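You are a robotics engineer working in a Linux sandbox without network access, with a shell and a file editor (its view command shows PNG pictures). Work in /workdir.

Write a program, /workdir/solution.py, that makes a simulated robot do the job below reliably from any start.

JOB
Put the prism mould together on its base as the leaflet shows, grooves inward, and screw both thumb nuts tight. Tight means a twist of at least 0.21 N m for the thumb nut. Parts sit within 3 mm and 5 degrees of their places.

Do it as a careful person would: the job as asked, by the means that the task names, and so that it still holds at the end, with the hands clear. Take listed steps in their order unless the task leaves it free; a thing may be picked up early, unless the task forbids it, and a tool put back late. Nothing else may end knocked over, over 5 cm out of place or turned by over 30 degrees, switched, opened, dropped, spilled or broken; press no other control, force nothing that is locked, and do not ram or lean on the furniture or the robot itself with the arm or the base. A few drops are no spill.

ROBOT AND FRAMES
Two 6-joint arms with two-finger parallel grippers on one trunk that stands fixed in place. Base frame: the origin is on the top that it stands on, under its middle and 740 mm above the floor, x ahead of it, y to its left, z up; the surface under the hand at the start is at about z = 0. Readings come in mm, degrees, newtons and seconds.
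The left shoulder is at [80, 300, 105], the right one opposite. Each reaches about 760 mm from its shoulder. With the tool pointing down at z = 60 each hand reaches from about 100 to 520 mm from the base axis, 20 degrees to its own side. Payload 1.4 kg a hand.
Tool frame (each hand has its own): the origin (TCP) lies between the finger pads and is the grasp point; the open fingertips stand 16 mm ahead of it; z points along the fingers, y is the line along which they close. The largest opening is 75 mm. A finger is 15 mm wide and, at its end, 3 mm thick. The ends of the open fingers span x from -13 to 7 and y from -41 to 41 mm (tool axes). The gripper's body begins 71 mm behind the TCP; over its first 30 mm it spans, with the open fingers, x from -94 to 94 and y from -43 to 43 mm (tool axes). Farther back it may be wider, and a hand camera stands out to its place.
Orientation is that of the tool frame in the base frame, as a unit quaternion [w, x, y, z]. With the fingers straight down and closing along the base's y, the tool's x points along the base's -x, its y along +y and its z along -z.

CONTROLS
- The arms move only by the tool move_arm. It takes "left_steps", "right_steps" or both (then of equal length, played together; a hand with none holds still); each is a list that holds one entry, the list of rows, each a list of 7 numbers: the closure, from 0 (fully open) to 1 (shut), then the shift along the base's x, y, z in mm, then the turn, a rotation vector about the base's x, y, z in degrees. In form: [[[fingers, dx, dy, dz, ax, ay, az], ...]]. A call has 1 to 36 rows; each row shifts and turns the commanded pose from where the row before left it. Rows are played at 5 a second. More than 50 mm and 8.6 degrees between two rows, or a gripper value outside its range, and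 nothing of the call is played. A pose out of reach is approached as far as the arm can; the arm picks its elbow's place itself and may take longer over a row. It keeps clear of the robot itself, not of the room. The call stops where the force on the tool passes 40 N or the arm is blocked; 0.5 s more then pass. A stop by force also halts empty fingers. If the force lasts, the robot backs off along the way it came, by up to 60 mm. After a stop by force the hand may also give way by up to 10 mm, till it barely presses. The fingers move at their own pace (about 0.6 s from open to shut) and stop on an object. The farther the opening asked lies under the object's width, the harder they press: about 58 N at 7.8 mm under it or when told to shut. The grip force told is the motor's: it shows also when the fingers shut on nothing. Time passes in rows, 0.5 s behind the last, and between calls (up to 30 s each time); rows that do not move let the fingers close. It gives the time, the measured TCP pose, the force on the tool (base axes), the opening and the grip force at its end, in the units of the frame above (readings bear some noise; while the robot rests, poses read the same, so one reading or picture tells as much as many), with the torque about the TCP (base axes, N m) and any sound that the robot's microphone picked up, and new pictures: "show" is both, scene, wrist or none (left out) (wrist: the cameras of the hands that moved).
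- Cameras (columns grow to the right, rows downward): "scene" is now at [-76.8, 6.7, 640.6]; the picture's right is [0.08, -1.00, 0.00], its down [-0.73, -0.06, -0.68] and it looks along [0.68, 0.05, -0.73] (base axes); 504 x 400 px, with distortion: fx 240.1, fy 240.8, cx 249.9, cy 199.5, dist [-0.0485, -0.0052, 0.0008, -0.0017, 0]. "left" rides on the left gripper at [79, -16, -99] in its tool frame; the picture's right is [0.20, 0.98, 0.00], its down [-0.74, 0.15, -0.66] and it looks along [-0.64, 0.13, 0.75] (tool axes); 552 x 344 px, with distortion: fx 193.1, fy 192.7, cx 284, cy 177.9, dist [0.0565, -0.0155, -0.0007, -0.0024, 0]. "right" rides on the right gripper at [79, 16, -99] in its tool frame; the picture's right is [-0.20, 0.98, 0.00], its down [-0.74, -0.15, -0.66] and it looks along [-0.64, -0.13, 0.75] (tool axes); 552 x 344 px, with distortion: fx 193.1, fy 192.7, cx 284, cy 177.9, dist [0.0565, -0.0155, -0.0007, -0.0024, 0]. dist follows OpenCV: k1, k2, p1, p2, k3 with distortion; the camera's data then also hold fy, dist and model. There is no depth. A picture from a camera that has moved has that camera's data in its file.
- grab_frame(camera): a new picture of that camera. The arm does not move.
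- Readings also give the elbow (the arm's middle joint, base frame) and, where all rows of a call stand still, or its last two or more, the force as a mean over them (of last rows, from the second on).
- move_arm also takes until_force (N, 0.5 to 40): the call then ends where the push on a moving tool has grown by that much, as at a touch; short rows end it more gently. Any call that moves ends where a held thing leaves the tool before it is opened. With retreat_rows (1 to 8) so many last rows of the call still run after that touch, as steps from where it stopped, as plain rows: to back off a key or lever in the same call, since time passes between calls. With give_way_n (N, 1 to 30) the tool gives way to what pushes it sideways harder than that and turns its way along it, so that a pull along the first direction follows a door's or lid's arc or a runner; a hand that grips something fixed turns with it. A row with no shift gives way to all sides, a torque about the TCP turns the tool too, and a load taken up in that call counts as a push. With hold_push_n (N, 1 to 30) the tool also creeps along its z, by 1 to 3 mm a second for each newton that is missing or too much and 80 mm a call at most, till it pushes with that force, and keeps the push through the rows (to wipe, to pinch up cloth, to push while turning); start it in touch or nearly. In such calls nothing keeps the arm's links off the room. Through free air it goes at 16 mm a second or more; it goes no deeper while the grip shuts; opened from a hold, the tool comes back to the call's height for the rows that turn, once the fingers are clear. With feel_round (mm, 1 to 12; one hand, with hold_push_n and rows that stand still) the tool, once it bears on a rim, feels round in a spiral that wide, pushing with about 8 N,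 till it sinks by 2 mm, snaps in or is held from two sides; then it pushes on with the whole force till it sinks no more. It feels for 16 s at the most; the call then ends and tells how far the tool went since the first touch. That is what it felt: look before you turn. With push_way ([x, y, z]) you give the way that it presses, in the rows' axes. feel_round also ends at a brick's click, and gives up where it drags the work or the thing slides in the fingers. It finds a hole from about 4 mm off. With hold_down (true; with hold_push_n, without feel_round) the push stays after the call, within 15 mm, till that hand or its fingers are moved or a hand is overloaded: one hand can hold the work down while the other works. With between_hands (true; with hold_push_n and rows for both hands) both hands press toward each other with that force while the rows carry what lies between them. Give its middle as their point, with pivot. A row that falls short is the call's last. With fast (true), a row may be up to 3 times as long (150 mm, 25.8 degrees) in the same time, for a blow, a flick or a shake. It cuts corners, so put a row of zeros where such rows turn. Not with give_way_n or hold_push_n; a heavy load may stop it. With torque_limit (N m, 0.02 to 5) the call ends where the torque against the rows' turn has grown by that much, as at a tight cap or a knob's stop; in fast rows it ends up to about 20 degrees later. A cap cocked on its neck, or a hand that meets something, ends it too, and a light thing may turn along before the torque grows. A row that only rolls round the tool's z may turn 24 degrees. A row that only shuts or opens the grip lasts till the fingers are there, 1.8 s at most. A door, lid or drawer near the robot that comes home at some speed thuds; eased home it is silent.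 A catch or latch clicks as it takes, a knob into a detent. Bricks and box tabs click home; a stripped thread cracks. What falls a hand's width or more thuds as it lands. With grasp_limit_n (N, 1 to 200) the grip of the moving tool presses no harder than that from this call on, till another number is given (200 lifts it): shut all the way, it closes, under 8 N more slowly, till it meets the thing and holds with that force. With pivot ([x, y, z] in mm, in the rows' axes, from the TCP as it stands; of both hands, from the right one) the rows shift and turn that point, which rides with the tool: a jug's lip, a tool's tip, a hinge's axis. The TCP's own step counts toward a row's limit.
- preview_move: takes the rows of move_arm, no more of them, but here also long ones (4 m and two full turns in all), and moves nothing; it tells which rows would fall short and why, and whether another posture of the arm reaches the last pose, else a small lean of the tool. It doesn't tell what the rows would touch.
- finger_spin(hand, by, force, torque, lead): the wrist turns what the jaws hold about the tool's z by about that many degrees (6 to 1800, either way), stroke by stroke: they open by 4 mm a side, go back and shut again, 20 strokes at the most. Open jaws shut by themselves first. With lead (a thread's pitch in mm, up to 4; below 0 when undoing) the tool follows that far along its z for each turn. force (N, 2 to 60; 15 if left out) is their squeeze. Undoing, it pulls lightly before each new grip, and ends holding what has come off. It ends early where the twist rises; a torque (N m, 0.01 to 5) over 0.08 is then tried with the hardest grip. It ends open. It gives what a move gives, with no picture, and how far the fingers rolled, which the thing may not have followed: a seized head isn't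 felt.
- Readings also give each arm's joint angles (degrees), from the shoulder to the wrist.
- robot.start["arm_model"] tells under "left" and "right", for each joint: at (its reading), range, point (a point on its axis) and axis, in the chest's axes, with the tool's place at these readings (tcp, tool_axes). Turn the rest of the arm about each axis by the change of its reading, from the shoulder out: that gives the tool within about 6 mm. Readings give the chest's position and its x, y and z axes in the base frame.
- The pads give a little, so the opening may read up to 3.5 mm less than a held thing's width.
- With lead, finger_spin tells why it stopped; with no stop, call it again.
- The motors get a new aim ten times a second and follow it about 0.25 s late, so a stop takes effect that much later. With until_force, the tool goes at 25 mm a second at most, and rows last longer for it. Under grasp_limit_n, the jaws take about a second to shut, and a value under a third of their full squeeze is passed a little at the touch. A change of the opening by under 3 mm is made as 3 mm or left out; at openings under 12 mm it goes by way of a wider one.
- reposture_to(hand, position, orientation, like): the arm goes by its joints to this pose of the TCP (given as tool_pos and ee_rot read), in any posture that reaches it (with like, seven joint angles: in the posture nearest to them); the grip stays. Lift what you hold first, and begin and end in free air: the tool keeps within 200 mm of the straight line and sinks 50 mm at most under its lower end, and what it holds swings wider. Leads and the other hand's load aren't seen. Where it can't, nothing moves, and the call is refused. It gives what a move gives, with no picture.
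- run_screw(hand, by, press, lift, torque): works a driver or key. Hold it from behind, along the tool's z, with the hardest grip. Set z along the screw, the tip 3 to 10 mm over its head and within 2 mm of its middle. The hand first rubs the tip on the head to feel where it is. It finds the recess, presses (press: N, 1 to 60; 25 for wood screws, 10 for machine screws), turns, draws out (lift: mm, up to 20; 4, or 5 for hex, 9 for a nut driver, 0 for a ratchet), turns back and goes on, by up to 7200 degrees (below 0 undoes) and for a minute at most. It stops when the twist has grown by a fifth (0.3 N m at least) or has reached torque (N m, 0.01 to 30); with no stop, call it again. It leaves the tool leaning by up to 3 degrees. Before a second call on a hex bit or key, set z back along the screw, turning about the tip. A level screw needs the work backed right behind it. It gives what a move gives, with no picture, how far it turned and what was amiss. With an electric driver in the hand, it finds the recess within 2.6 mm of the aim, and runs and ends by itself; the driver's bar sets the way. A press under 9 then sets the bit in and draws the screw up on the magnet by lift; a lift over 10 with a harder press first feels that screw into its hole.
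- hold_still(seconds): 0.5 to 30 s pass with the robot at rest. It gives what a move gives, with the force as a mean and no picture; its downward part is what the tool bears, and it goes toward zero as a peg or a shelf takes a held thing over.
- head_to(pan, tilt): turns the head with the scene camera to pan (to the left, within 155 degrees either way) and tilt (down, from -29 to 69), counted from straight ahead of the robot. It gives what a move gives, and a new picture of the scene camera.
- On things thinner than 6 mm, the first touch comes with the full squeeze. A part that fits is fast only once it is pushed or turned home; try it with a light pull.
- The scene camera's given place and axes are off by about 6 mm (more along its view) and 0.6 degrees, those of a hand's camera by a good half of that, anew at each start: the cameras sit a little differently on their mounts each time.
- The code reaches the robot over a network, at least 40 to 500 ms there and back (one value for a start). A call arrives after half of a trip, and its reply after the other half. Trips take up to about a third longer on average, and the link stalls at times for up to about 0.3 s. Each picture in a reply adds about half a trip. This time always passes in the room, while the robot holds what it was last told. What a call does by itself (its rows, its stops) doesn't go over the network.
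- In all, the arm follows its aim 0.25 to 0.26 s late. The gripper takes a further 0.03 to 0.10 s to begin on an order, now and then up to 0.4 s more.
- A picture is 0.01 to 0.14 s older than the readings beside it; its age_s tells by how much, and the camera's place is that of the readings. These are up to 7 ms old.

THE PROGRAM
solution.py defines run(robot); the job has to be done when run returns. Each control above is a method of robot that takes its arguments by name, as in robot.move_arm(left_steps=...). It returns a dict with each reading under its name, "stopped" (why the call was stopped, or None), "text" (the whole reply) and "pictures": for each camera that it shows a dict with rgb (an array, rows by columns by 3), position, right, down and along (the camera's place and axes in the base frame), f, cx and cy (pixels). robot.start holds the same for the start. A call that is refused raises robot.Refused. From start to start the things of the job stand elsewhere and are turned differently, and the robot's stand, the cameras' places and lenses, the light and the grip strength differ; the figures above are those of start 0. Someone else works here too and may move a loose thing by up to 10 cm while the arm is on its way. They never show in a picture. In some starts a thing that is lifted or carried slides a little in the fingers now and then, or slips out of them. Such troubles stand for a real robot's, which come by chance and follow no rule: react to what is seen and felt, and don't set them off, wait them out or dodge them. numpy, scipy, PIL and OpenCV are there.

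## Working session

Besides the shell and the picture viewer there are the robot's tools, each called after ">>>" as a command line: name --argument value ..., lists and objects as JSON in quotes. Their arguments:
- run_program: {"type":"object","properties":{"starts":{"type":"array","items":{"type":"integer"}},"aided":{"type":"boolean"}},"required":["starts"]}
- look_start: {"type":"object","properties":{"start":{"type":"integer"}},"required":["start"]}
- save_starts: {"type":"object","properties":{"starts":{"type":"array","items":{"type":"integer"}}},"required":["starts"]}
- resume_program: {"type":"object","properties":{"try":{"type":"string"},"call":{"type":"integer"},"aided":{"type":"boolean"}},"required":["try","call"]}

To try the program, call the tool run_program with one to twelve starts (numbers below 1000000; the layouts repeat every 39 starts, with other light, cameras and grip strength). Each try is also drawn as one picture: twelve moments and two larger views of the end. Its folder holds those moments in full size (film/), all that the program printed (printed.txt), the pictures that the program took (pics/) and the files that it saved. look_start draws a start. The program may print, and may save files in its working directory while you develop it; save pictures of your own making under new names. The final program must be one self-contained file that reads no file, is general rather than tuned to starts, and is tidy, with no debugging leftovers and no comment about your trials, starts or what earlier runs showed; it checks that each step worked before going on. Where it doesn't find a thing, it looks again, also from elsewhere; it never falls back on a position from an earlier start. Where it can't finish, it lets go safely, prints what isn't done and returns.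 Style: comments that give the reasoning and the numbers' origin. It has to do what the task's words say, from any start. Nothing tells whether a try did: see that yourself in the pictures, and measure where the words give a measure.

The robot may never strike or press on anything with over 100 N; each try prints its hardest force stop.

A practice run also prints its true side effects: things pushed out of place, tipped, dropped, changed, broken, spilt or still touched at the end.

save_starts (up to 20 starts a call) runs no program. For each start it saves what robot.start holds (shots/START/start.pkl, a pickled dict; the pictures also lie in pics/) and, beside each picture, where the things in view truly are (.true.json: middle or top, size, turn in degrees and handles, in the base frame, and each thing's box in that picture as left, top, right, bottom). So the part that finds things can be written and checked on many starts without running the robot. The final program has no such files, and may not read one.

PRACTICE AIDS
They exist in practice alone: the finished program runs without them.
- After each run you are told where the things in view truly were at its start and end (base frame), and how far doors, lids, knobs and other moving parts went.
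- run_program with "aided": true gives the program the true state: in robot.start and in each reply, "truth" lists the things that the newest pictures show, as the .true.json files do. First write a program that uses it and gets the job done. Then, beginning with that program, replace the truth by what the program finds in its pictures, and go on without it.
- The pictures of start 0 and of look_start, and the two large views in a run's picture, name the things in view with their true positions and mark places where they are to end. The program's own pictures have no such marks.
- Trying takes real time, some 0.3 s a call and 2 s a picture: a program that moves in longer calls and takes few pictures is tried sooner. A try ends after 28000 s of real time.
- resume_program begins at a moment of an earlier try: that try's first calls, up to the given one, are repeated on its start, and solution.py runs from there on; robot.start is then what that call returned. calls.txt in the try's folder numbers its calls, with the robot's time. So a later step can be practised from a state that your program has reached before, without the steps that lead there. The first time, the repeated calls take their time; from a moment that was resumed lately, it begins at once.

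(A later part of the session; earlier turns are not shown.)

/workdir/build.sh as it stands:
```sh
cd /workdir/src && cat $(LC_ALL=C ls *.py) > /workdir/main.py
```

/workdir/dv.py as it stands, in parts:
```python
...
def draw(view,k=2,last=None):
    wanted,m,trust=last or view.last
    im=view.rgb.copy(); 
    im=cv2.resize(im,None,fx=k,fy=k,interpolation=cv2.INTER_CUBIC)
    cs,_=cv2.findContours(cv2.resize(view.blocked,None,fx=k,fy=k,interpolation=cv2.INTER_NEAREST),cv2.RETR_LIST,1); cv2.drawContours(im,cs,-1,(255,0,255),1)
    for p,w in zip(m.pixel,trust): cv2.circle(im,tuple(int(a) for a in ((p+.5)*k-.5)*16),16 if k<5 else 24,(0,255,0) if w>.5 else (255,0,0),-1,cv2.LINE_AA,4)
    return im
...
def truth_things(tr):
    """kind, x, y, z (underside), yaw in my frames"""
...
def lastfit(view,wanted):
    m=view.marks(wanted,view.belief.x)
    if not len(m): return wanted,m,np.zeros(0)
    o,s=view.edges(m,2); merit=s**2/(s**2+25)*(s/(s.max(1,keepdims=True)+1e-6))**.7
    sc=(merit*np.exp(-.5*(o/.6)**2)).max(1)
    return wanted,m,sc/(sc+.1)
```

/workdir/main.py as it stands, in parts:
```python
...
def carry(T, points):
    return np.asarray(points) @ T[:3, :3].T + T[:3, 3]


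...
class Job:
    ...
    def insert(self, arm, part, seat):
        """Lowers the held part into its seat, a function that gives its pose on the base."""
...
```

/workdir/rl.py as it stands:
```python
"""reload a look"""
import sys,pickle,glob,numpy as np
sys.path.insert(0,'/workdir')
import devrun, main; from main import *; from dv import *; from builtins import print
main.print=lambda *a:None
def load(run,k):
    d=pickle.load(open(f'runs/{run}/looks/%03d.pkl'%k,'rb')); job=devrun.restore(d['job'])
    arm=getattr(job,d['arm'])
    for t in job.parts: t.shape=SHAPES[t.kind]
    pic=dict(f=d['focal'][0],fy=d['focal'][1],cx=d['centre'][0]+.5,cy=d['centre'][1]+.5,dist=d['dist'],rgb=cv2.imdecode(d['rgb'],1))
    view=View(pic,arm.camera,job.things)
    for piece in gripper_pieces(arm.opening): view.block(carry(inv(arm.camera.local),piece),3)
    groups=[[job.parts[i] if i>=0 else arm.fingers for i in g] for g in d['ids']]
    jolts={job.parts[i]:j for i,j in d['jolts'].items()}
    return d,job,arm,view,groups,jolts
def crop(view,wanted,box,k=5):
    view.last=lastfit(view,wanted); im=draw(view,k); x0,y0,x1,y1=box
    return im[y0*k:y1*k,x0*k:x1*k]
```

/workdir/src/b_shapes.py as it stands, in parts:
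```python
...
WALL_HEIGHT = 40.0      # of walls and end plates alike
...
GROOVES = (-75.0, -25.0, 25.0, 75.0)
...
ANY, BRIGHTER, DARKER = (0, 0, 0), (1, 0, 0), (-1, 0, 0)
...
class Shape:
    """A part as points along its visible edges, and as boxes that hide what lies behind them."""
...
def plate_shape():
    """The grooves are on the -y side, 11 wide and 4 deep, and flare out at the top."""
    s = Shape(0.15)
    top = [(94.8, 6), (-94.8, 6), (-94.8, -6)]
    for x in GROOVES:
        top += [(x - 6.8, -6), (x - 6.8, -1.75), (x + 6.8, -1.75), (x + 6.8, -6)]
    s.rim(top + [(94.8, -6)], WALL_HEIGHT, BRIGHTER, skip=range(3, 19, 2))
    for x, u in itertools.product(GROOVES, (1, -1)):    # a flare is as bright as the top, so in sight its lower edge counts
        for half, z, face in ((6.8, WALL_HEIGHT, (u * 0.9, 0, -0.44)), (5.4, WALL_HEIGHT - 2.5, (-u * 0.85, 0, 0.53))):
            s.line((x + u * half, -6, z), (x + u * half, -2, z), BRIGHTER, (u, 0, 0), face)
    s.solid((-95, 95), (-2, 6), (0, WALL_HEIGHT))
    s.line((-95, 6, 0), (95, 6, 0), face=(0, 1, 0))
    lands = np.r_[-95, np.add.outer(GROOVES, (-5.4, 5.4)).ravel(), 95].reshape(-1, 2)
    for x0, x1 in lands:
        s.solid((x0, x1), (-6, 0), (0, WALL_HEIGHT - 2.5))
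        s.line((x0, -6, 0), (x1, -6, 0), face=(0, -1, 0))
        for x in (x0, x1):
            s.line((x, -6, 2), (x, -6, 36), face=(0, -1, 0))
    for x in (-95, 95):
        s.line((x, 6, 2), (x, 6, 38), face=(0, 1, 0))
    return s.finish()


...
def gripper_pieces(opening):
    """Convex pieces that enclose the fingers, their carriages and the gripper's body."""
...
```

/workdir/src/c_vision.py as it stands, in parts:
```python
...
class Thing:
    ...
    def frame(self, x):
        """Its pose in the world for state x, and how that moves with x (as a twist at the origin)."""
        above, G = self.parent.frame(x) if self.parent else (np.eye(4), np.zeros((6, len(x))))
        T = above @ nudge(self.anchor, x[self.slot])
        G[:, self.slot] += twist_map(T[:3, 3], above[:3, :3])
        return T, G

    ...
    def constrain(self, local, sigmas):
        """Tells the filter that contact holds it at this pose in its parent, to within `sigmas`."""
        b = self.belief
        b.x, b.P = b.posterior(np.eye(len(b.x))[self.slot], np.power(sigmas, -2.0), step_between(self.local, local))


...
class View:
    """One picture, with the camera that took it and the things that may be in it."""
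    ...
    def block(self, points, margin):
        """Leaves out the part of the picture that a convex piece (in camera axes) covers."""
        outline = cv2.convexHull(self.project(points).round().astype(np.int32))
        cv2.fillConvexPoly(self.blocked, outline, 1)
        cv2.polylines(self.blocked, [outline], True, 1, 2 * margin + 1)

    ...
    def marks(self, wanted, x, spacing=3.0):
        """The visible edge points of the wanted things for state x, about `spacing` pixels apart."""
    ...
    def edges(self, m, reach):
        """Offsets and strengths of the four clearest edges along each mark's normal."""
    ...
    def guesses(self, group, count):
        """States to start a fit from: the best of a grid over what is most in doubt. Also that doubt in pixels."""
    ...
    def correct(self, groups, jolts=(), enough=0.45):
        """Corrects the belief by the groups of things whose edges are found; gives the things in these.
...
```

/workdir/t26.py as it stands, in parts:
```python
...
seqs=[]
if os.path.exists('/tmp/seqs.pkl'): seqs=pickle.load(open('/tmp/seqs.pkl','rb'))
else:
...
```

View /workdir/v/a.png

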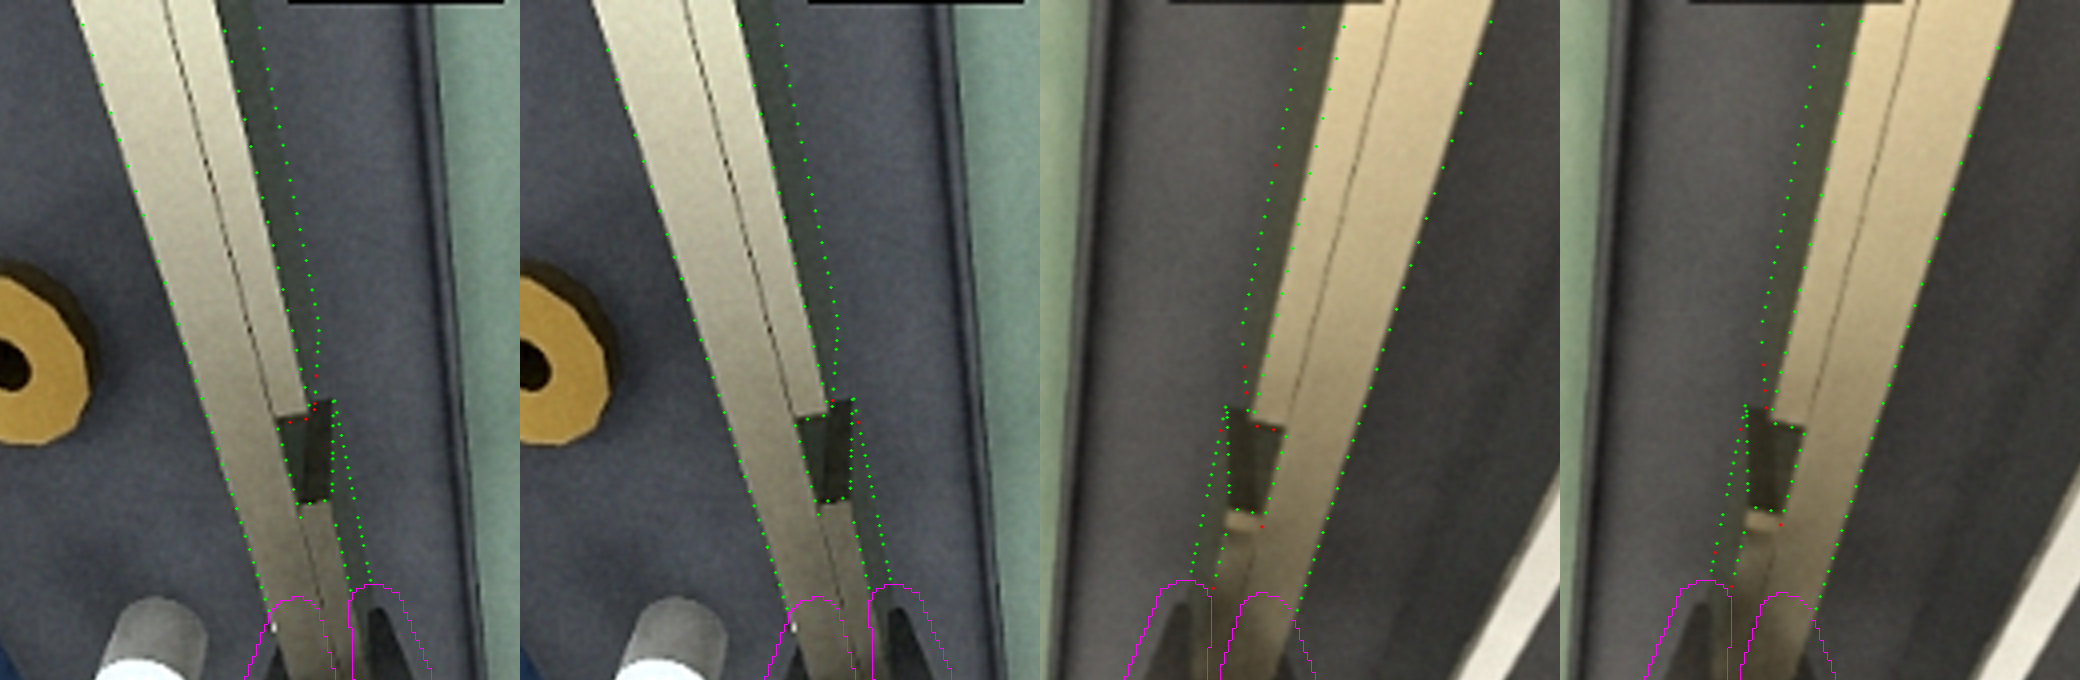

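```bash
cd /workdir; cat > t27.py <<'E'
from rl import *
import collections
kinds=sys.argv[1].split(',')
seqs=pickle.load(open('/tmp/seqs.pkl','rb'))
for run,kind,ks in seqs:
    if kind not in kinds: continue
    d,job,arm,view,groups,jolts=load(run,ks[0]); h=arm.held; b=job.belief; L0=h.local
    # freeze x,z,pitch
    h.constrain(h.local,(.01,99,.01,99,.01,99))
    for n,k in enumerate(ks[:2]):
        d=pickle.load(open(f'runs/{run}/looks/%03d.pkl'%k,'rb'))
        pic=dict(f=d['focal'][0],fy=d['focal'][1],cx=d['centre'][0]+.5,cy=d['centre'][1]+.5,dist=d['dist'],rgb=cv2.imdecode(d['rgb'],1))
        view=View(pic,arm.camera,[h])
        for piece in gripper_pieces(arm.opening): view.block(carry(inv(arm.camera.local),piece),3)
        fit=view.fit([h],b.x,(3,2,2)); m=view.marks([h],fit.x,1.0); o,s=view.edges(m,3)
        o=o[np.arange(len(o)),(s*np.exp(-.5*(o/1.5)**2)).argmax(1)]
        P=carry(inv(h.frame(fit.x)[0]),m.point); eye=carry(inv(h.frame(fit.x)[0]),arm.camera.frame(fit.x)[0][:3,3])
        line=f'{run[9:]} {k} {arm.name[0]} eye {eye.round(0)}'
        sg=np.sign(eye[0])
        for e in np.unique(m.edge):
            w=m.edge==e
            if w.sum()<2: continue
            p=P[w]; dn=np.ptp(p,axis=0).argmax(); oo=o[w]; 
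            sgn=np.sign(m.normal[w,0 if dn!=1 else 1].mean())*(1 if dn==1 or arm.name=='right' else -1)
            oo=oo*sgn
            c=p.mean(0)
            if w.sum()>16:
                order=np.argsort(-sg*p[:,0]); t=len(order)//3
                line+=' [%s y%.0f z%.0f %+.1f %+.1f]'%('xyz'[dn],c[1],c[2],np.median(oo[order[:t]]),np.median(oo[order[-t:]]))
            elif dn==1: line+=' [y x%.0f z%.0f %+.1f]'%(sg*c[0],c[2],np.median(oo))
        print(line)
E
python t27.py plate; python t27.py wall | head -24
```

```text
15 5 l eye [-56. -15. 130.] [x y6 z40 +0.4 +0.1] [y x20 z38 +0.8] [y x30 z38 -1.5] [x y-6 z0 -0.8 +0.0] [z y-6 z19 +0.1 +0.1]
15 6 l eye [-56. -15. 130.] [x y6 z40 +0.9 +0.8] [y x20 z38 +0.8] [y x30 z38 -1.6] [x y-6 z0 -0.4 +0.1] [z y-6 z19 +0.1 +0.1]
15 13 r eye [ 68. -20. 121.] [x y6 z40 -0.1 -0.1] [y x30 z38 -1.2] [y x20 z38 +0.2] [x y-6 z0 +0.0 -0.2] [z y-6 z19 -0.1 -0.4] [z y-6 z19 -0.2 -0.2]
15 14 r eye [ 68. -20. 121.] [x y6 z40 +0.3 +0.5] [y x30 z38 -1.0] [y x20 z38 +0.2] [x y-6 z-0 -0.1 +0.0] [z y-6 z19 +1.1 -0.5] [z y-6 z19 -0.4 -0.4]
19 5 l eye [-56. -15. 128.] [x y6 z40 -0.1 -0.4] [y x20 z38 +1.1] [y x30 z38 -1.3] [x y-6 z0 -0.2 -0.1] [z y-6 z19 +0.0 +0.1]
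19 6 l eye [-56. -14. 128.] [x y6 z40 +0.5 -0.3] [y x20 z38 +1.1] [y x30 z38 -1.4] [x y-6 z-0 -0.9 -0.1] [z y-6 z19 +0.0 -0.0]
19 14 r eye [ 62. -17. 131.] [x y6 z40 +0.1 -0.0] [y x30 z38 -0.6] [y x20 z37 +1.1] [x y-6 z-0 -0.7 -0.1] [z y-6 z19 +0.1 +0.1] [x y-6 z-0 -0.1 -0.0] [z y-6 z19 -0.5 -0.8]
19 15 r eye [ 62. -17. 131.] [x y6 z40 +0.5 +0.6] [y x30 z38 -0.7] [y x20 z38 +1.0] [x y-6 z0 -0.1 -0.0] [z y-6 z19 +0.0 -0.2] [x y-6 z0 -0.2 -0.2] [z y-6 z19 -0.1 -0.1]
22 5 l eye [-58. -17. 127.] [x y6 z40 +0.0 +0.1] [y x20 z38 +0.2] [y x30 z38 -2.5] [z y-6 z19 -0.2 -2.2] [x y-6 z0 +0.0 +0.1] [z y-6 z19 -0.2 -0.2]
22 6 l eye [-58. -17. 127.] [x y6 z40 +0.6 +0.7] [y x20 z38 +0.2] [y x30 z38 -2.5] [z y-6 z19 -0.4 -0.3] [x y-6 z0 -0.4 -0.1] [z y-6 z19 -0.2 -0.1]
22 13 r eye [ 65. -16. 130.] [x y6 z40 +0.2 +0.0] [x y-6 z40 -0.0 -0.0] [y x30 z38 -2.9] [y x20 z38 -0.7] [x y-6 z-0 -0.5 +0.1] [z y-6 z19 -0.3 -0.5] [x y-6 z-0 +0.3 -0.1] [z y-6 z19 -0.4 -1.7]
22 14 r eye [ 65. -16. 130.] [x y6 z40 +0.6 -0.3] [x y-6 z40 -0.3 -0.1] [y x30 z38 -2.9] [y x20 z37 -0.7] [x y-6 z-0 +0.1 +0.1] [z y-6 z19 +0.4 -0.6] [x y-6 z-0 +0.0 +0.0] [z y-6 z19 -0.7 -0.7]
22 35 r eye [ 65. -16. 132.] [x y6 z40 +0.3 +0.2] [x y-6 z40 -0.1 -0.0] [y x30 z38 -1.6] [y x20 z38 +0.1] [x y-6 z-0 -0.7 +0.0] [z y-6 z19 -0.1 -0.1] [x y-6 z-0 +0.1 -0.1] [z y-6 z19 -0.1 -1.1]
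22 36 r eye [ 65. -16. 132.] [x y6 z40 +0.6 +0.6] [x y-6 z40 -0.4 -0.2] [y x30 z38 -1.6] [y x20 z38 +0.1] [x y-6 z0 +0.1 +0.1] [z y-6 z19 +0.7 -0.4] [x y-6 z0 -0.1 -0.0] [z y-6 z19 -0.3 -0.5]
35 5 l eye [-64. -16. 129.] [x y6 z40 +0.1 -0.1] [x y-6 z40 +0.0 -0.0] [y x20 z38 +0.4] [y x30 z38 -1.3] [x y-6 z-0 +0.2 -0.0] [z y-6 z19 -0.1 -2.2] [x y-6 z-0 -0.4 -0.0] [z y-6 z19 -0.1 -0.1]
35 6 l eye [-64. -16. 129.] [x y6 z40 +0.8 +0.2] [x y-6 z40 -0.3 -0.3] [y x20 z38 +0.4] [y x30 z38 -1.1] [x y-6 z-0 -0.2 -0.1] [z y-6 z19 -0.1 -0.1] [x y-6 z-0 -0.5 -0.1] [z y-6 z19 -0.1 -0.4]
35 16 r eye [ 61. -20. 132.] [x y6 z40 -0.1 +0.0] [y x30 z38 -0.6] [y x20 z38 +1.0] [x y-6 z-0 -0.3 -0.0] [z y-6 z19 +0.2 +0.0] [z y-6 z19 +0.2 -0.7]
35 17 r eye [ 61. -19. 132.] [x y6 z40 +1.4 +0.8] [y x30 z38 +0.5] [y x20 z37 +0.4] [x y-6 z0 -0.1 +0.1] [z y-6 z19 +0.3 -0.9] [z y-6 z19 -0.2 -0.3]
15 22 l eye [-101.  -15.  126.] [x y-4 z40 -0.5 +1.9] [x y4 z40 +0.5 -0.3] [y x83 z40 +1.7] [x y-5 z-0 -0.1 -0.1] [y x84 z-0 +0.1] [z y-5 z20 +0.2 +0.0] [z y5 z20 +0.5 +0.5]
15 23 l eye [-101.  -16.  126.] [x y-4 z40 -0.2 -0.3] [x y4 z40 -0.7 +0.8] [y x83 z40 +1.7] [x y-5 z-0 -0.2 -0.2] [y x84 z-0 +1.2] [z y-5 z20 +0.8 +0.6] [z y5 z20 +0.7 +0.8]
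15 30 l eye [-101.  -16.  123.] [x y-4 z40 -0.5 +2.0] [x y4 z40 +0.5 -0.5] [y x83 z40 -0.0] [x y-5 z0 -0.0 +0.1] [y x84 z0 +0.3] [z y-5 z20 +0.3 -0.1] [z y5 z20 -0.3 +0.9]
15 31 l eye [-101.  -16.  123.] [x y-4 z40 -0.2 -0.3] [x y4 z40 -0.6 +0.6] [y x83 z40 +0.0] [x y-5 z-0 +0.1 +0.0] [y x84 z-0 +0.4] [z y-5 z20 +0.2 +0.1] [z y5 z20 +0.0 -0.2]
15 39 l eye [-101.  -15.  124.] [x y-4 z40 -0.5 +1.8] [x y4 z40 +0.7 -0.1] [y x83 z40 +1.2] [x y-5 z-0 -0.1 -0.1] [y x84 z0 +0.8] [z y-5 z20 +0.1 +0.3] [z y5 z20 +0.8 +0.2]
15 40 l eye [-101.  -16.  124.] [x y-4 z40 -0.2 -0.2] [x y4 z40 -0.4 +0.0] [y x83 z40 +1.3] [x y-5 z0 -0.2 -0.2] [y x84 z0 +1.5] [z y-5 z20 +0.4 +0.6] [z y5 z20 +0.7 +0.8]
15 47 l eye [-103.  -14.  123.] [x y-4 z40 +0.8 +0.9] [x y4 z40 -0.7 -0.5] [y x83 z40 -0.8] [x y-5 z-0 -0.7 -0.4] [y x83 z-0 -0.3] [z y-5 z20 -0.8 +0.2] [z y5 z20 +1.0 +0.9]
15 48 l eye [-103.  -15.  123.] [x y-4 z40 -0.4 -0.2] [x y4 z40 +0.2 -0.2] [y x83 z40 -0.6] [x y-5 z-0 -0.4 -0.3] [y x84 z-0 +3.1] [z y-5 z20 +0.9 +1.0] [z y5 z20 +1.8 +1.8]
19 23 l eye [-103.  -15.  121.] [x y-4 z40 +0.3 +2.2] [x y4 z40 -0.4 -0.7] [y x83 z40 -1.0] [x y-5 z-0 +0.1 -0.1] [y x84 z-0 -1.3] [z y-5 z20 -1.2 -0.6] [z y5 z20 -2.4 -0.6]
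19 24 l eye [-103.  -15.  121.] [x y-4 z40 +0.3 -0.2] [x y4 z40 -0.6 -2.0] [y x83 z40 -1.1] [x y-5 z0 +0.4 -0.2] [y x84 z0 -1.3] [z y-5 z20 +0.2 +0.3] [z y5 z20 -0.7 -0.4]
19 31 l eye [-100.  -13.  124.] [x y-4 z40 +1.0 +0.9] [x y4 z40 -1.0 -1.0] [y x83 z40 -0.2] [x y-5 z-0 -0.5 -0.6] [y x84 z0 -4.0] [z y-5 z20 -0.0 +0.1] [z y5 z20 +1.8 +1.6]
19 32 l eye [-100.  -15.  124.] [x y-4 z40 -0.3 +1.9] [x y4 z40 -0.8 -0.2] [y x83 z40 -0.2] [x y-5 z0 +0.0 -0.2] [y x83 z0 -4.0] [z y-5 z20 +1.6 +1.7] [z y5 z20 +2.4 +2.5]
22 44 l eye [-102.  -17.  122.] [x y-4 z40 -0.4 +2.0] [x y4 z40 +0.7 -0.0] [y x83 z40 +0.5] [x y-5 z0 -0.2 +0.1] [y x84 z0 +1.0] [z y-5 z20 +0.4 +0.2] [z y5 z20 +0.4 +0.3]
22 45 l eye [-102.  -18.  122.] [x y-4 z40 +0.2 +0.2] [x y4 z40 -0.3 -0.5] [y x83 z40 +0.7] [x y-5 z0 +0.1 -0.2] [y x84 z0 +0.8] [z y-5 z20 +1.6 +0.7] [z y5 z20 -0.3 +0.6]
22 53 l eye [-101.  -17.  120.] [x y-4 z40 -0.4 +2.1] [x y4 z40 +0.7 +0.7] [y x83 z40 -0.5] [x y-5 z-0 -0.1 +0.1] [y x83 z-0 +0.1] [z y-5 z20 -0.2 -0.1] [z y5 z20 -0.3 -0.2]
22 54 l eye [-101.  -18.  120.] [x y-4 z40 +0.0 -0.1] [x y4 z40 -0.2 +0.0] [y x83 z40 -0.4] [x y-5 z-0 +0.1 -0.1] [y x83 z-0 +0.0] [z y-5 z20 +0.2 +0.2] [z y5 z20 -0.3 -0.1]
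22 61 l eye [-101.  -17.  122.] [x y-4 z40 -0.7 +1.9] [x y4 z40 +0.5 +0.6] [y x83 z40 +1.4] [x y-5 z0 -0.4 -3.0] [y x84 z0 +1.6] [z y-5 z20 +0.3 +0.3] [z y5 z20 +0.7 +0.6]
22 62 l eye [-101.  -17.  122.] [x y-4 z40 -0.2 +0.1] [x y4 z40 -0.6 -0.2] [y x83 z40 +1.5] [x y-5 z0 -0.2 -0.3] [y x84 z0 +1.5] [z y-5 z20 +0.7 +0.8] [z y5 z20 +0.9 +0.8]
22 69 l eye [-102.  -16.  122.] [x y-4 z40 -0.5 +1.9] [x y4 z40 +0.8 +0.6] [y x83 z40 +0.3] [x y-5 z0 -0.3 +0.0] [y x83 z0 +1.1] [z y-5 z20 +0.1 +0.0] [z y5 z20 +0.5 +0.5]
22 70 l eye [-102.  -17.  122.] [x y-4 z40 -0.1 -0.1] [x y4 z40 -0.1 +0.1] [y x83 z40 +0.4] [x y-5 z0 -0.1 -0.3] [y x84 z0 +1.0] [z y-5 z20 +0.5 +0.4] [z y5 z20 +0.6 +0.5]
35 25 l eye [-109.  -17.  124.] [x y-4 z40 -0.0 +2.1] [x y4 z40 +0.6 -0.4] [y x83 z40 -0.6] [x y-5 z-0 -0.1 +0.4] [y x84 z-0 +0.1] [z y-5 z20 +0.5 -0.2] [z y5 z20 -0.2 -0.1]
35 26 l eye [-109.  -17.  124.] [x y-4 z40 +0.2 +2.1] [x y4 z40 -0.5 -0.3] [y x83 z40 -2.7] [x y-5 z-0 +0.2 +0.1] [y x84 z0 -2.7] [z y-5 z20 -0.1 +0.4] [z y5 z20 -0.4 +0.1]
35 34 l eye [-108.  -15.  123.] [x y-4 z40 +0.9 +1.0] [x y4 z40 -1.1 -1.1] [y x83 z40 +0.2] [x y-5 z0 -0.6 -1.2] [y x83 z0 -2.0] [z y-5 z20 -0.1 +0.4] [z y5 z20 +1.4 +1.4]
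35 35 l eye [-108.  -17.  123.] [x y-4 z40 -0.5 +1.9] [x y4 z40 -0.9 -0.0] [y x83 z40 +0.4] [x y-5 z0 -0.2 -0.2] [y x83 z0 -1.6] [z y-5 z20 +1.5 +1.5] [z y5 z20 +2.0 +2.3]
```

```bash
cd /workdir; python - <<'E'
p='src/b_shapes.py'; s=open(p).read()
s=s.replace('''    for x, u in itertools.product(GROOVES, (1, -1)):    # a flare is as bright as the top, so in sight its lower edge counts
        for half, z, face in ((6.8, WALL_HEIGHT, (u * 0.9, 0, -0.44)), (5.4, WALL_HEIGHT - 2.5, (-u * 0.85, 0, 0.53))):
            s.line((x + u * half, -6, z), (x + u * half, -2, z), BRIGHTER, (u, 0, 0), face)
''','''    for x, u in itertools.product(GROOVES, (1, -1)):    # a flare that faces the camera is as bright as the top
        for half, z, face in ((6.9, WALL_HEIGHT, u), (5.5, WALL_HEIGHT - 1.6, -u)):
            s.line((x + u * half, -6, z), (x + u * half, -2, z), BRIGHTER, (u, 0, 0), (face, 0, 0))
''').replace('''    s = Shape(0.15)
    top = ''','''    s = Shape(0.22)
    top = ''')
open(p,'w').write(s)
E
sh build.sh; python t26.py plate; python t27.py plate
```

```text
start15 5 l plate: |-0.6 +1.3 -0.1 d+1 |-1.0 +1.8 -0.4 d+3 |-0.9 +2.0 -0.3 d+3 |-0.9 +1.6 -0.4 d+1 => -0.4 +0.6 -0.2 101
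start15 13 r plate: |+0.9 +0.5 +0.8 d-0 |+0.4 +1.3 +0.7 d+1 |-0.2 +0.8 -0.3 d+1 |-0.2 +0.9 +0.0 d-0 |-0.2 +0.8 -0.1 d+0 => +0.0 +0.5 -0.1 116
start19 5 l plate: |+0.3 +0.4 +0.6 d+1 |-0.8 +0.8 -0.4 d+1 |-0.9 +0.6 -0.7 d+1 |-0.8 +0.6 -0.5 d+1 |-0.8 +0.7 -0.5 d+1 => -0.3 +0.3 -0.1 103
start19 14 r plate: |+0.1 +0.6 +0.7 d+0 |-0.5 +1.3 +0.2 d+1 |-0.7 +1.0 -0.1 d+1 |-0.7 +0.9 -0.2 d+1 |-0.6 +1.0 -0.1 d+0 => -0.4 +0.4 -0.0 113
start22 5 l plate: |+0.4 +0.3 +0.1 d+0 |-0.4 +0.7 -0.7 d+1 |-0.4 +0.6 -0.6 d+1 |-0.4 +0.8 -0.7 d+2 => +0.1 +0.3 -0.2 105
start22 13 r plate: |+0.9 +0.7 +0.3 d+1 |+0.2 +1.0 -0.4 d+1 |+0.3 +0.9 -0.3 d+0 |+0.5 +0.8 +0.0 d-0 |+0.4 +0.9 -0.0 d-1 |+0.5 +1.0 +0.1 d+0 => +0.4 +0.5 -0.2 119
start22 35 r plate: |+0.2 +1.1 +0.3 d-0 |-0.3 +1.5 -0.1 d+1 |-0.4 +1.1 -0.4 d+1 |-0.3 +1.2 -0.3 d+1 |-0.3 +0.8 -0.3 d+0 => +0.0 +0.4 -0.2 121
start35 5 l plate: |+0.2 +0.8 +0.4 d+1 |-0.7 +1.4 -0.3 d+2 |-0.8 +1.3 -0.5 d+3 |-0.7 +1.2 -0.5 d+1 |-0.8 +1.7 -0.8 d+6 |-0.8 +2.2 -0.5 d+0 => -0.8 +2.0 -0.7 110
start35 16 r plate: |+0.2 +0.6 +0.8 d+0 |-0.8 +3.0 -1.1 d+25 |-1.4 +3.0 -1.9 d-1 |-1.5 +3.1 -1.8 d-5 |-1.4 +3.4 -1.7 d-0 => -1.3 +3.3 -1.6 114
15 5 l eye [-56. -15. 130.] [x y6 z40 +0.4 +0.1] [y x20 z38 -0.2] [y x32 z40 +0.4] [x y-6 z0 -0.8 +0.0] [z y-6 z19 +0.1 +0.0]
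15 6 l eye [-56. -15. 130.] [x y6 z40 +0.9 +0.8] [y x20 z38 -0.1] [y x32 z40 +0.4] [x y-6 z0 -0.4 +0.1] [z y-6 z19 +0.1 -0.0]
15 13 r eye [ 68. -20. 121.] [x y6 z40 -0.1 -0.1] [y x32 z40 -0.4] [y x20 z38 -1.0] [x y-6 z-0 +0.0 -0.2] [z y-6 z19 -0.3 -0.3] [z y-6 z19 -0.3 +0.1]
15 14 r eye [ 68. -20. 121.] [x y6 z40 +0.3 +0.5] [y x32 z40 -0.2] [y x19 z38 -1.0] [x y-6 z0 -0.1 +0.0] [z y-6 z19 -0.3 -0.2] [z y-6 z19 -0.5 -0.4]
19 5 l eye [-56. -15. 128.] [x y6 z40 -0.1 -0.4] [y x19 z38 +0.0] [y x32 z40 +0.6] [x y-6 z-0 -0.2 -0.1] [z y-6 z19 +0.0 +0.0]
19 6 l eye [-56. -14. 128.] [x y6 z40 +0.5 -0.3] [y x20 z38 +0.1] [y x32 z40 +0.5] [x y-6 z-0 -0.9 -0.1] [z y-6 z19 -0.0 -0.0]
19 14 r eye [ 63. -17. 131.] [x y6 z40 +0.1 +0.0] [y x32 z40 +0.7] [y x20 z38 +0.1] [x y-6 z-0 -0.7 -0.1] [z y-6 z19 +0.1 +0.0] [x y-6 z-0 -0.2 -0.0] [z y-6 z19 -0.2 -1.2]
19 15 r eye [ 63. -17. 131.] [x y6 z40 +0.5 +0.6] [y x32 z40 +0.7] [y x20 z38 +0.1] [x y-6 z-0 -0.1 -0.0] [z y-6 z19 -0.3 -0.2] [x y-6 z-0 -0.3 -0.2] [z y-6 z19 -0.1 -0.1]
22 5 l eye [-58. -17. 127.] [x y6 z40 +0.1 +0.1] [y x19 z38 -0.7] [y x32 z40 -0.6] [z y-6 z19 -0.1 -2.2] [x y-6 z0 +0.0 +0.1] [z y-6 z19 -0.2 -0.1]
22 6 l eye [-58. -17. 127.] [x y6 z40 +0.7 +0.7] [y x20 z38 -0.7] [y x32 z40 -0.7] [z y-6 z19 -0.3 -0.3] [x y-6 z0 -0.4 -0.1] [z y-6 z19 -0.3 -0.3]
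22 13 r eye [ 65. -16. 130.] [x y6 z40 +0.2 +0.0] [x y-6 z40 +0.0 -0.0] [y x32 z40 -1.6] [y x20 z38 -1.7] [x y-6 z-0 -0.5 +0.1] [z y-6 z19 -0.2 -0.3] [x y-6 z-0 +0.3 -0.1] [z y-6 z19 -0.2 -1.1]
22 14 r eye [ 65. -16. 130.] [x y6 z40 +0.6 -0.3] [x y-6 z40 -0.3 -0.1] [y x32 z40 -1.6] [y x19 z38 -1.7] [x y-6 z0 +0.1 +0.1] [z y-6 z19 +0.7 -0.4] [x y-6 z0 +0.1 +0.0] [z y-6 z19 -0.5 -0.8]
22 35 r eye [ 65. -16. 132.] [x y6 z40 +0.3 +0.2] [x y-6 z40 -0.1 -0.0] [y x32 z40 -0.4] [y x20 z38 -0.9] [x y-6 z-0 -0.7 +0.0] [z y-6 z19 -0.1 -0.1] [x y-6 z-0 +0.1 -0.1] [z y-6 z19 +0.2 -1.3]
22 36 r eye [ 65. -16. 132.] [x y6 z40 +0.6 +0.6] [x y-6 z40 -0.4 -0.2] [y x32 z40 -0.4] [y x19 z38 -0.9] [x y-6 z-0 +0.1 +0.1] [z y-6 z19 +1.8 +0.4] [x y-6 z-0 -0.0 +0.0] [z y-6 z19 -0.3 -0.4]
35 5 l eye [-64. -16. 129.] [x y6 z40 +0.1 -0.1] [x y-6 z40 +0.1 -0.0] [y x19 z38 -0.5] [y x32 z40 -0.0] [x y-6 z0 +0.1 -0.0] [z y-6 z19 -0.5 -2.7] [x y-6 z0 -0.4 -0.1] [z y-6 z19 -0.0 -0.2]
35 6 l eye [-64. -16. 129.] [x y6 z40 +0.8 +0.2] [x y-6 z40 -0.2 -0.2] [y x19 z38 -0.6] [y x32 z40 +0.0] [x y-6 z0 -0.2 -0.1] [z y-6 z19 -0.2 -0.1] [x y-6 z-0 -0.5 -0.1] [z y-6 z19 -0.1 -0.4]
35 16 r eye [ 61. -20. 132.] [x y6 z40 -0.1 +0.0] [y x32 z40 +0.9] [y x20 z38 +0.1] [x y-6 z-0 -0.3 +0.0] [z y-6 z19 +0.2 -0.0] [z y-6 z19 +0.3 -0.2]
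35 17 r eye [ 61. -19. 132.] [x y6 z40 +1.3 +0.9] [y x32 z40 -2.5] [y x20 z38 +1.5] [x y-6 z0 -0.1 +0.1] [z y-6 z19 +0.2 -1.2] [z y-6 z19 -0.4 -0.8]
```

```bash
cd /workdir; sed -i 's/top = \[(94.8, 6), (-94.8, 6), (-94.8, -6)\]/top = [(94.8, 5.85), (-94.8, 5.85), (-94.8, -6)]/' src/b_shapes.py; grep -n -B8 -A25 "STOP" runs/019_start19/dev.txt | head -70 | cut -c1-220; python - <<'E'
import pickle,numpy as np
L=pickle.load(open('/workdir/runs/019_start19/log.pkl','rb'))
for i,(k,kw,r) in enumerate(L):
    if r.get('stopped'):
        for j in range(i-2,i+3):
            k,kw,r=L[j]; print(j,k,r['t'],r.get('left_tool_pos'),r.get('left_grip_width'),r.get('left_force'),r.get('stopped'),{a:len(b[0]) for a,b in kw.items() if 'steps' in a})
        print(np.array(L[i][1]['left_steps'][0]).round(1))
        break
for k,kw,r in L[i:]:
    if r.get('truth'):
        for t in r['truth']:
            if 'wall' in t['name']: print({a:t[a] for a in t if a not in('box',)})
        break
E
grep -n -B4 -A6 "left the tool" runs/013*/dev.txt | head -40 | cut -c1-200
```

```text
152-choose left wall 0 0.810798518362108 0.4406112077132391
153-choose right wall 14 1093.057431607148 0.3163466397530599
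154-    [37 c151 t319 l] [ 0.5  0.  -0.1 -0.1 -0.1  0. ] | w150:0.77 w141:0.81 F104:0.84
155-    [38 c153 t322 l] [-0.3 -0.7  0.1 -0.1  0.  -0.1] | w164:0.67 w145:0.73
156-    [39 c155 t325 l] [ 0.2  0.3  0.2 -0.  -0.   0.1] | w156:0.73 w165:0.78
157-  grasp miss [-1.03 -0.69 -1.26  0.02  0.38  0.25]
158-  closed 9.8 51.2
159-   TEXT 158 move_arm ['stopped in row 5 (left hand): the held thing left the tool; the commanded pose is now the measured one']
160:STOP left stopped in row 5 (left hand): the held thing left the tool; the commanded pose is now the measured one [0.02, 0.0, 0.0] [-10.2, -6.1, 0.0, 122.0, 63.8, 91.6, 80.8]
161-Trouble: stopped in row 5 (left hand): the held thing left the tool; the commanded pose is now the measured one
162-found base [330.75  53.28  -0.  ] 0.0
163-found hopper [ 405.52 -279.85    4.04] 0.1
164-found wall [347.11 336.66   4.01] 90.0
165-found nut [ 173.5  -346.85   -0.01] -0.1
166-found nut [ 290.27 -380.49    3.99] 0.1
167-found collar [ 290.26 -244.53    4.  ] 0.1
168-found collar [ 290.14 -179.25    4.  ] 0.1
169-    [40 c164 t344 l] [-0.1  0.1 -0.   0.2  0.1  0. ] | b273:0.88 p197:0.84 p203:0.85 w82:0.76 w136:0.76 F104:0.86
170-    [41 c167 t356 r] [-0.3 -0.2  0.  -0.2  0.2 -0. ] | b267:0.87 p211:0.81 p194:0.82 w92:0.76 w137:0.78 F103:0.87
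171-    [42 c170 t366 l] [ 0.2  0.1  0.  -0.   0.  -0. ] | w104:0.74 F104:0.83
172-    [43 c174 t375 r] [ 1.   0.2 -0.   0.3 -0.3 -0. ] | h367:0.89 n44:0.80 c48:0.90 c54:0.90 F103:0.84
173-    [44 c178 t386 l] [-0.3  0.5 -0.1  0.1 -0.   0.1] | b117:0.88 p59:0.87 p60:0.74 w35:0.83 w84:0.77 F104:0.89
174-    [45 c182 t399 r] [-0.3 -0.8 -0.3 -0.1  0.2 -0.1] | c48:0.89 c34:0.90 F103:0.88
175-    [46 c186 t408 l] [-0.  0.  0. -0. -0.  0.] | F104:0.89
176-    [47 c190 t414 r] [ 1.2  1.3  0.1  0.1 -0.3 -0. ] | n52:0.82 F103:0.87
177-    [48 c194 t424 l] [-0. -0.  0.  0.  0.  0.] | F104:0.85
178-    [49 c198 t439 r] [-0.  0.  0. -0. -0.  0.] | F103:0.87
179-Trouble: not found: wall
180-found base [330.4  53.2  -0. ] -0.1
181-found hopper [ 404.75 -280.15    4.02] 0.1
182-found wall [347.   336.41   4.01] 90.0
183-found nut [ 172.9  -346.99   -0.01] -0.1
184-found nut [ 289.5  -380.63    3.99] 0.0
185-found collar [ 289.64 -244.71    4.  ] 0.1
155 move_arm 327.4 [293.1, 302.9, 38.4] 28.3 [-0.5, 0.0, -0.8] None {'left_steps': 6}
156 move_arm 328.6 [292.6, 302.7, 38.6] 9.8 [-0.8, 0.5, -0.4] None {'left_steps': 2}
157 move_arm 330.1 [295.8, 303.3, 73.0] 0.0 [-0.4, 0.3, -2.8] stopped in row 5 (left hand): the held thing left the tool; the commanded pose is now the measured one {'left_steps': 6}
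158 reposture_to 331.0 [295.9, 302.4, 73.2] 0.0 [-0.5, 1.0, 0.1] None {}
159 move_arm 333.2 [296.5, 302.3, 129.4] 0.0 [0.4, 0.6, -0.6] None {'left_steps': 8}
[[  1.    6.2  -0.9  21.9  -0.3  -2.6  -0.1]
 [  1.   -0.6  -0.1   8.4   0.   -0.    0. ]
 [  1.   -0.6  -0.1   8.4   0.   -0.    0. ]
 [  1.   -0.3  -0.1   4.3   0.   -0.    0. ]
 [  1.    0.    0.    0.    0.    0.    0. ]
 [  1.   -1.2  -0.2 -10.1  -0.2   1.2  -0. ]]
{'name': 'mould wall', 'centre': [313.0, 326.0, 9.0], 'size': [167.0, 10.0, 40.0], 'yaw': -90.0, 'tilt': 90, 'foot_top_z': [4.0, 14.0]}
{'name': 'mould wall', 'centre': [340.0, 334.0, 24.0], 'size': [167.0, 10.0, 40.0], 'yaw': -90.0, 'tilt': 0, 'foot_top_z': [4.0, 44.0]}
{'name': 'mould wall', 'centre': [349.0, 52.0, 30.0], 'size': [167.0, 10.0, 40.0], 'yaw': 90.0, 'tilt': 0, 'foot_top_z': [10.0, 50.0]}
{'name': 'mould wall', 'centre': [399.0, 52.0, 30.0], 'size': [167.0, 10.0, 40.0], 'yaw': -90.0, 'tilt': 0, 'foot_top_z': [10.0, 50.0]}
{'name': 'wall tray', 'centre': [345.0, 330.0, 6.0], 'size': [240.0, 280.0, 12.0], 'yaw': -90.0, 'tilt': 0, 'foot_top_z': [0.0, 12.0]}grep: runs/013*/dev.txt: No such file or directory
```

```bash
cd /workdir; grep -n -A1 "jolt base" runs/019_start*/dev.txt | grep -v '^--' | cut -c1-210 | head -50; ls runs/019_start15 | head; head -3 runs/019_start15/calls.txt
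```

```text
runs/019_start15/dev.txt:30:      jolt base [ 4.02  4.72  0.   -0.    0.    0.27] 118.4 140.5
runs/019_start15/dev.txt-31-    [6 c27 t71 l] [ 0.2  0.   0.6  0.4 -0.4  0.1] | b259:0.85 P68:0.89
runs/019_start15/dev.txt:58:      jolt base [-6.6  -3.18 -0.    0.   -0.    0.03] 148.4 192.1
runs/019_start15/dev.txt-59-    [14 c56 t134 r] [-0.   0.1  0.  -0.1  0.1 -0. ] | b179:0.86 p181:0.81 P115:0.85
runs/019_start15/dev.txt:95:      jolt base [ 8.68  4.93 -0.   -0.    0.   -0.15] 165.4 192.5
runs/019_start15/dev.txt-96-    [23 c93 t211 l] [-0.   0.3  0.4  0.5  0.   0. ] | b159:0.81 p45:0.86 p162:0.85 W75:0.84
runs/019_start15/dev.txt:218:      jolt base [-7.37 -1.75  0.    0.    0.    0.01] 146.2 159.5
runs/019_start15/dev.txt-219-    [57 c219 t485 r] [ 0.4 -0.  -1.  -0.2 -0.  -0. ] | b18:0.82 p132:0.68 w51:0.75 w41:0.78 w57:0.82 w67:0.74 H533:0.84
runs/019_start15/dev.txt:317:      jolt base [ 7.6   4.57 -0.   -0.    0.   -0.11] 344.9 380.8
runs/019_start15/dev.txt-318-    [81 c320 t690 l] [ 0.1  0.1  0.3 -0.  -0.3 -0. ] | b222:0.82 p108:0.76 p48:0.79 w21:0.75 w33:0.83 w44:0.74 h266:0.85 C27:0.80
runs/019_start15/dev.txt:358:      jolt base [-7.6  -2.6  -0.    0.   -0.    0.14] 154.7 392.1
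runs/019_start15/dev.txt-359-    [94 c365 t780 r] [ 0.  -0.1  0.8  0.1 -0.  -0. ] | b135:0.82 p125:0.75 w41:0.70 w22:0.78 w44:0.73 w22:0.71 h317:0.88 c47:0.89 N41:0.84
runs/019_start15/dev.txt:545:      jolt base [ 3.65  1.94 -0.    0.    0.   -0.24] 155.4 399.4
runs/019_start15/dev.txt-546-    [145 c614 t1350 l] [ 0.1 -0.3 -0.2 -0.3 -0.1 -0. ] | b223:0.79 p111:0.78 p38:0.73 w29:0.70 w32:0.81 w46:0.85 h271:0.84 c44:0.86 N43:0.70
runs/019_start19/dev.txt:16:      jolt base [ 2.16  2.1  -0.   -0.    0.    0.55] 104.9 195.5
runs/019_start19/dev.txt-17-    [0 c7 t17 l] [ 1.1 -2.9 -6.8  1.8 -3.8 -0.9] | b350:0.86 F104:0.82
runs/019_start22/dev.txt:110:      jolt base [-2.17  1.1  -0.    0.    0.    0.28] 154.1 166.8
runs/019_start22/dev.txt-111-    [24 c108 t231 r] [ 0.7 -0.5 -0.3 -0.1 -0.1  0.1] | b176:0.86 p132:0.82 P93:0.88 c66:0.90
calls.txt
dev.txt
film
film.png
log.pkl
looks
pics
printed.txt
solution.py
1 1.8 s move_arm
2 3.1 s move_arm
3 6.5 s move_arm
```

```bash
cd /workdir; grep -v "inch\|choose" runs/019_start15/dev.txt | sed -n 1,62p | cut -c1-190; python - <<'E'
import pickle,numpy as np,sys
sys.path.insert(0,'/workdir')
from dv import *
L=pickle.load(open('/workdir/runs/019_start15/log.pkl','rb'))
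last=None
for i,(k,kw,r) in enumerate(L):
    t=[x for x in truth_things(r.get('truth') or []) if x[0]=='base']
    if t and t!=last: print(i,t); last=t
print(truth_things([r for k,kw,r in L if k=='grab_frame'][0].get('truth') or []))
E
```

```text
CALL 0 t 0 step 0
found base [350.31  77.68   0.  ] 4.9
found hopper [ 399.08 -232.2     4.03] -0.4
      face 46.6 53.6
found plate [ 237.85 -231.25    3.96] -90.3
      face 38.9 49.6
found plate [243.1  380.77   3.94] -90.4
found wall [444.08 383.32   4.01] 90.7
found wall [394.14 375.72   4.02] 89.8
found wall [293.48 376.5    4.01] 89.4
found wall [343.67 383.97   4.  ] 89.6
found nut [ 283.33 -266.09    3.99] -0.1
found nut [ 283.25 -331.25    3.99] 0.2
found collar [ 284.38 -130.5     3.99] 0.0
found collar [ 283.93 -195.7     3.99] -0.0
    [0 c7 t18 l] [ 2.9  3.6 -5.  -0.4 -2.  -1.7] | b365:0.66 F103:0.87
    [1 c10 t29 r] [-4.   8.9 -4.7  0.4 -2.8 -2.3] | b357:0.82 c62:0.87 F105:0.88
STEP ('plate', 1)
    [2 c13 t43 l] [ 0.3 -2.1  1.9 -0.   0.3 -0.7] | p139:0.89 w198:0.71 w160:0.70 w187:0.75 F104:0.88
      face 82.3 50.3
    [3 c16 t48 l] [-0.4 -0.1  0.3  0.1 -0.   0. ] | p136:0.88 w187:0.86 w149:0.71 w211:0.74
    [4 c18 t52 l] [-0.3 -0.1  0.4  0.1 -0.1  0. ] | p140:0.84 w97:0.87 w149:0.68 w184:0.77
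  grasp miss [ 0.3   0.83  1.08  0.   -0.19  0.12]
  closed 11.7 56.9
      jolt plate [ 0.57  0.25  4.16  0.47  1.74 -0.36] 34.9 41.3
    [5 c25 t63 l] [ 0.2 -0.2 -0.  -0.  -0.  -0.1] | P92:0.76 w115:0.85 w170:0.78 w211:0.72
  held [ 1.15  0.22  3.1   0.46  1.56 -0.3 ] [-0.1, -0.3, -6.9]
      jolt base [ 4.02  4.72  0.   -0.    0.    0.27] 118.4 140.5
    [6 c27 t71 l] [ 0.2  0.   0.6  0.4 -0.4  0.1] | b259:0.85 P68:0.89
    [7 c29 t75 l] [-0.1 -1.5  0.7  0.4 -0.1  0.4] | b232:0.86 P66:0.85
  align [2.73 1.95 2.82 0.8  0.1  0.27] short [ 0.51 -1.32  0.4  -0.03 -0.02  0.25]
  touch [ 1.04 -0.32  2.19  0.12  0.44  0.05]
    [8 c37 t90 l] [ 0.2  0.1  0.   0.1 -0.1  0. ] | b233:0.85 P67:0.85
  entered [-10.55 -12.21] [ 0.82  0.56 -1.38  0.23 -0.49  0.04] [3.1, -0.2, -1.7]
  down [-0.63 -2.06] [ 1.    0.45 -1.34  0.05 -0.43 -0.07] [-0.3, -0.2, -0.7]
    [9 c42 t98 l] [-0.1  0.2  0.2  0.2  0.  -0. ] | b245:0.86 p115:0.85
  placed [ 0.04  0.21  0.   -0.01 -0.02 -0.05] 0.8536651619216261
   truth [('base', 347.0, 81.0, 0.0, 5.0), ('plate', 339.0, 166.0, 10.0, -175.0)]
CALL 42 t 97.6 step 1
STEP ('plate', -1)
    [10 c45 t111 r] [ 2.   1.9  1.8  0.2  0.4 -0. ] | p127:0.89 n72:0.78 c38:0.84 c50:0.86 F105:0.86
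      face 75.8 49.1
    [11 c48 t116 r] [-0.7 -1.8 -0.3  0.1  0.1 -0.2] | p176:0.84 n75:0.85 c47:0.86
    [12 c50 t119 r] [-0.9 -0.7  0.3  0.1 -0.1 -0.1] | p204:0.79 n76:0.89 c43:0.89
  grasp miss [-0.36  0.69 -0.88  0.04  0.37  0.21]
  closed 11.7 57.3
    [13 c54 t126 r] [ 0.2  0.8 -0.6  0.2  0.2  0.1] | P115:0.86 n75:0.86 c54:0.86
  held [ 0.05 -0.08  0.89 -0.18 -0.09 -0.12] [0.0, -0.4, -6.9]
      jolt base [-6.6  -3.18 -0.    0.   -0.    0.03] 148.4 192.1
    [14 c56 t134 r] [-0.   0.1  0.  -0.1  0.1 -0. ] | b179:0.86 p181:0.81 P115:0.85
    [15 c58 t139 r] [ 0.2 -1.4  0.  -0.2 -0.1  0.2] | b187:0.83 p117:0.73 P115:0.84 c17:0.90
  align [-1.71 -0.91 -3.13 -0.69  0.81  0.11] short [ 0.08 -1.22 -0.5   0.28  0.27  0.14]
    [16 c64 t150 r] [-0.2  0.2  0.2  0.1 -0.   0.1] | b183:0.83 p141:0.75 P115:0.84 c16:0.90
  align [0.67 1.25 3.32 0.12 0.07 0.05] short [ 0.07 -0.02  0.06 -0.04  0.15 -0.04]
  touch [ 0.52  0.7   5.03 -0.14 -0.17  0.05]
    [17 c75 t169 r] [ 0.2 -0.4  0.4 -0.1 -0.1 -0. ] | b183:0.83 p108:0.67 P116:0.84 c10:0.90
  entered [-9.87 -9.07] [ 0.87 -0.47  0.53  0.31 -0.22  0.01] [4.8, 4.7, -4.8]
  down [0.21 1.98] [ 1.15  0.2   1.09  0.42 -0.5   0.04] [1.2, -0.3, -2.0]
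    [18 c80 t177 r] [-0.3 -0.1 -0.2  0.   0.2  0.1] | b181:0.84 p175:0.79 p162:0.86 c24:0.90
  placed [-0.12 -0.26  0.   -0.01 -0.02 -0.01] 0.8556837857247664
   truth [('base', 347.0, 81.0, 0.0, 5.0), ('plate', 339.0, 166.0, 10.0, -175.0), ('plate', 354.0, -5.0, 10.0, -175.0)]
CALL 80 t 176.7 step 2
0 [('base', 347.0, 81.0, 0.0, 5.0)]
[('base', 347.0, 81.0, 0.0, 5.0), ('wall', 290.0, 376.0, 4.0, -90.0), ('wall', 340.0, 384.0, 4.0, -90.0), ('wall', 390.0, 376.0, 4.0, -90.0), ('wall', 440.0, 384.0, 4.0, -90.0), ('plate', 240.0, 380.0, 4.0, -90.0), ('plate', 238.0, -230.0, 4.0, -90.0), ('hopper', 398.0, -230.0, 4.0, 0.0), ('collar', 283.0, -130.0, 4.0, -90.0), ('collar', 283.0, -195.0, 4.0, -90.0), ('nut', 283.0, -265.0, 4.0, -90.0), ('nut', 283.0, -330.0, 4.0, -90.0)]
```

```bash
cd /workdir; sh build.sh; cat > t28.py <<'E'
from rl import *
import time
for run,k in [(r,k) for r in ('019_start15','019_start19','019_start22','019_start35') for k in (0,1)]:
    d,job,arm,view,groups,jolts=load(run,k)
    view.correct([[arm.fingers]])
    g=groups[0]; t=time.time()
    starts,doubt=view.guesses(g,14)
    fits=[view.fit(g,x,(8,5,3,2)) for x in starts]
    print(run,k,round(doubt,1),[round(f.score) for f in fits],round(time.time()-t,1), 'again',[round(view.fit(g,f.x,(5,3,2)).score) for f in fits])
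d,job,arm,view,groups,jolts=load('019_start15',0)
view.correct(groups,jolts); view.last=lastfit(view,[job.base]); cv2.imwrite('v/a.png',draw(view,2)[...,::-1])
E
python t28.py
```

```text
019_start15 0 28.6 [166, 29, 0, -10, 22, -15, 36, 5, -16, 19, -6, -17, -24, -27] 1.0 again [203, 34, -1, -7, 22, 8, 39, 7, -12, 24, 19, -16, -22, -21]
019_start15 1 31.1 [186, -8, 10, 45, -3, -32, 34, -46, -2, -7, -30, -9, 19, -32] 0.9 again [185, -1, 19, 42, -4, -31, 30, -33, 12, -1, 15, -9, 24, -27]
019_start19 0 26.6 [195, 6, 14, -6, -10, -6, -23, -21, -39, -33, 18, -9, -37, -11] 0.8 again [195, 28, 14, -6, -10, -2, -23, -21, -39, -36, 14, -12, -36, -8]
019_start19 1 28.8 [205, 9, 25, 8, 25, -24, -15, 3, 20, -1, -22, -35, -42, -37] 0.9 again [205, 12, 24, 14, 43, -22, -12, 5, 14, 1, -26, -36, -33, -37]
019_start22 0 28.7 [205, 23, -29, -29, -13, -9, -9, -55, -10, -13, -11, -17, -36, -37] 0.9 again [204, 5, -20, -24, -14, -9, -10, -55, -8, 5, 7, -18, -34, -40]
019_start22 1 32.7 [208, 80, 7, 10, 16, 19, -10, 25, -17, -15, -27, -14, -3, -17] 0.8 again [207, 88, 7, 15, 12, 23, -5, 27, -18, -14, -28, -19, -4, -13]
019_start35 0 28.8 [219, 27, 36, -12, 4, -2, -21, 2, -22, -22, 4, -31, -16, -32] 0.9 again [219, 17, 0, -10, 5, -7, -18, 7, -20, -20, -11, -15, -14, -27]
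019_start35 1 30.7 [218, 27, 11, -11, -33, -10, -19, -17, -19, -28, -35, -53, -33, -36] 0.9 again [218, 35, 7, -11, -35, -9, -20, -11, -16, -28, -37, -51, -26, -41]
```

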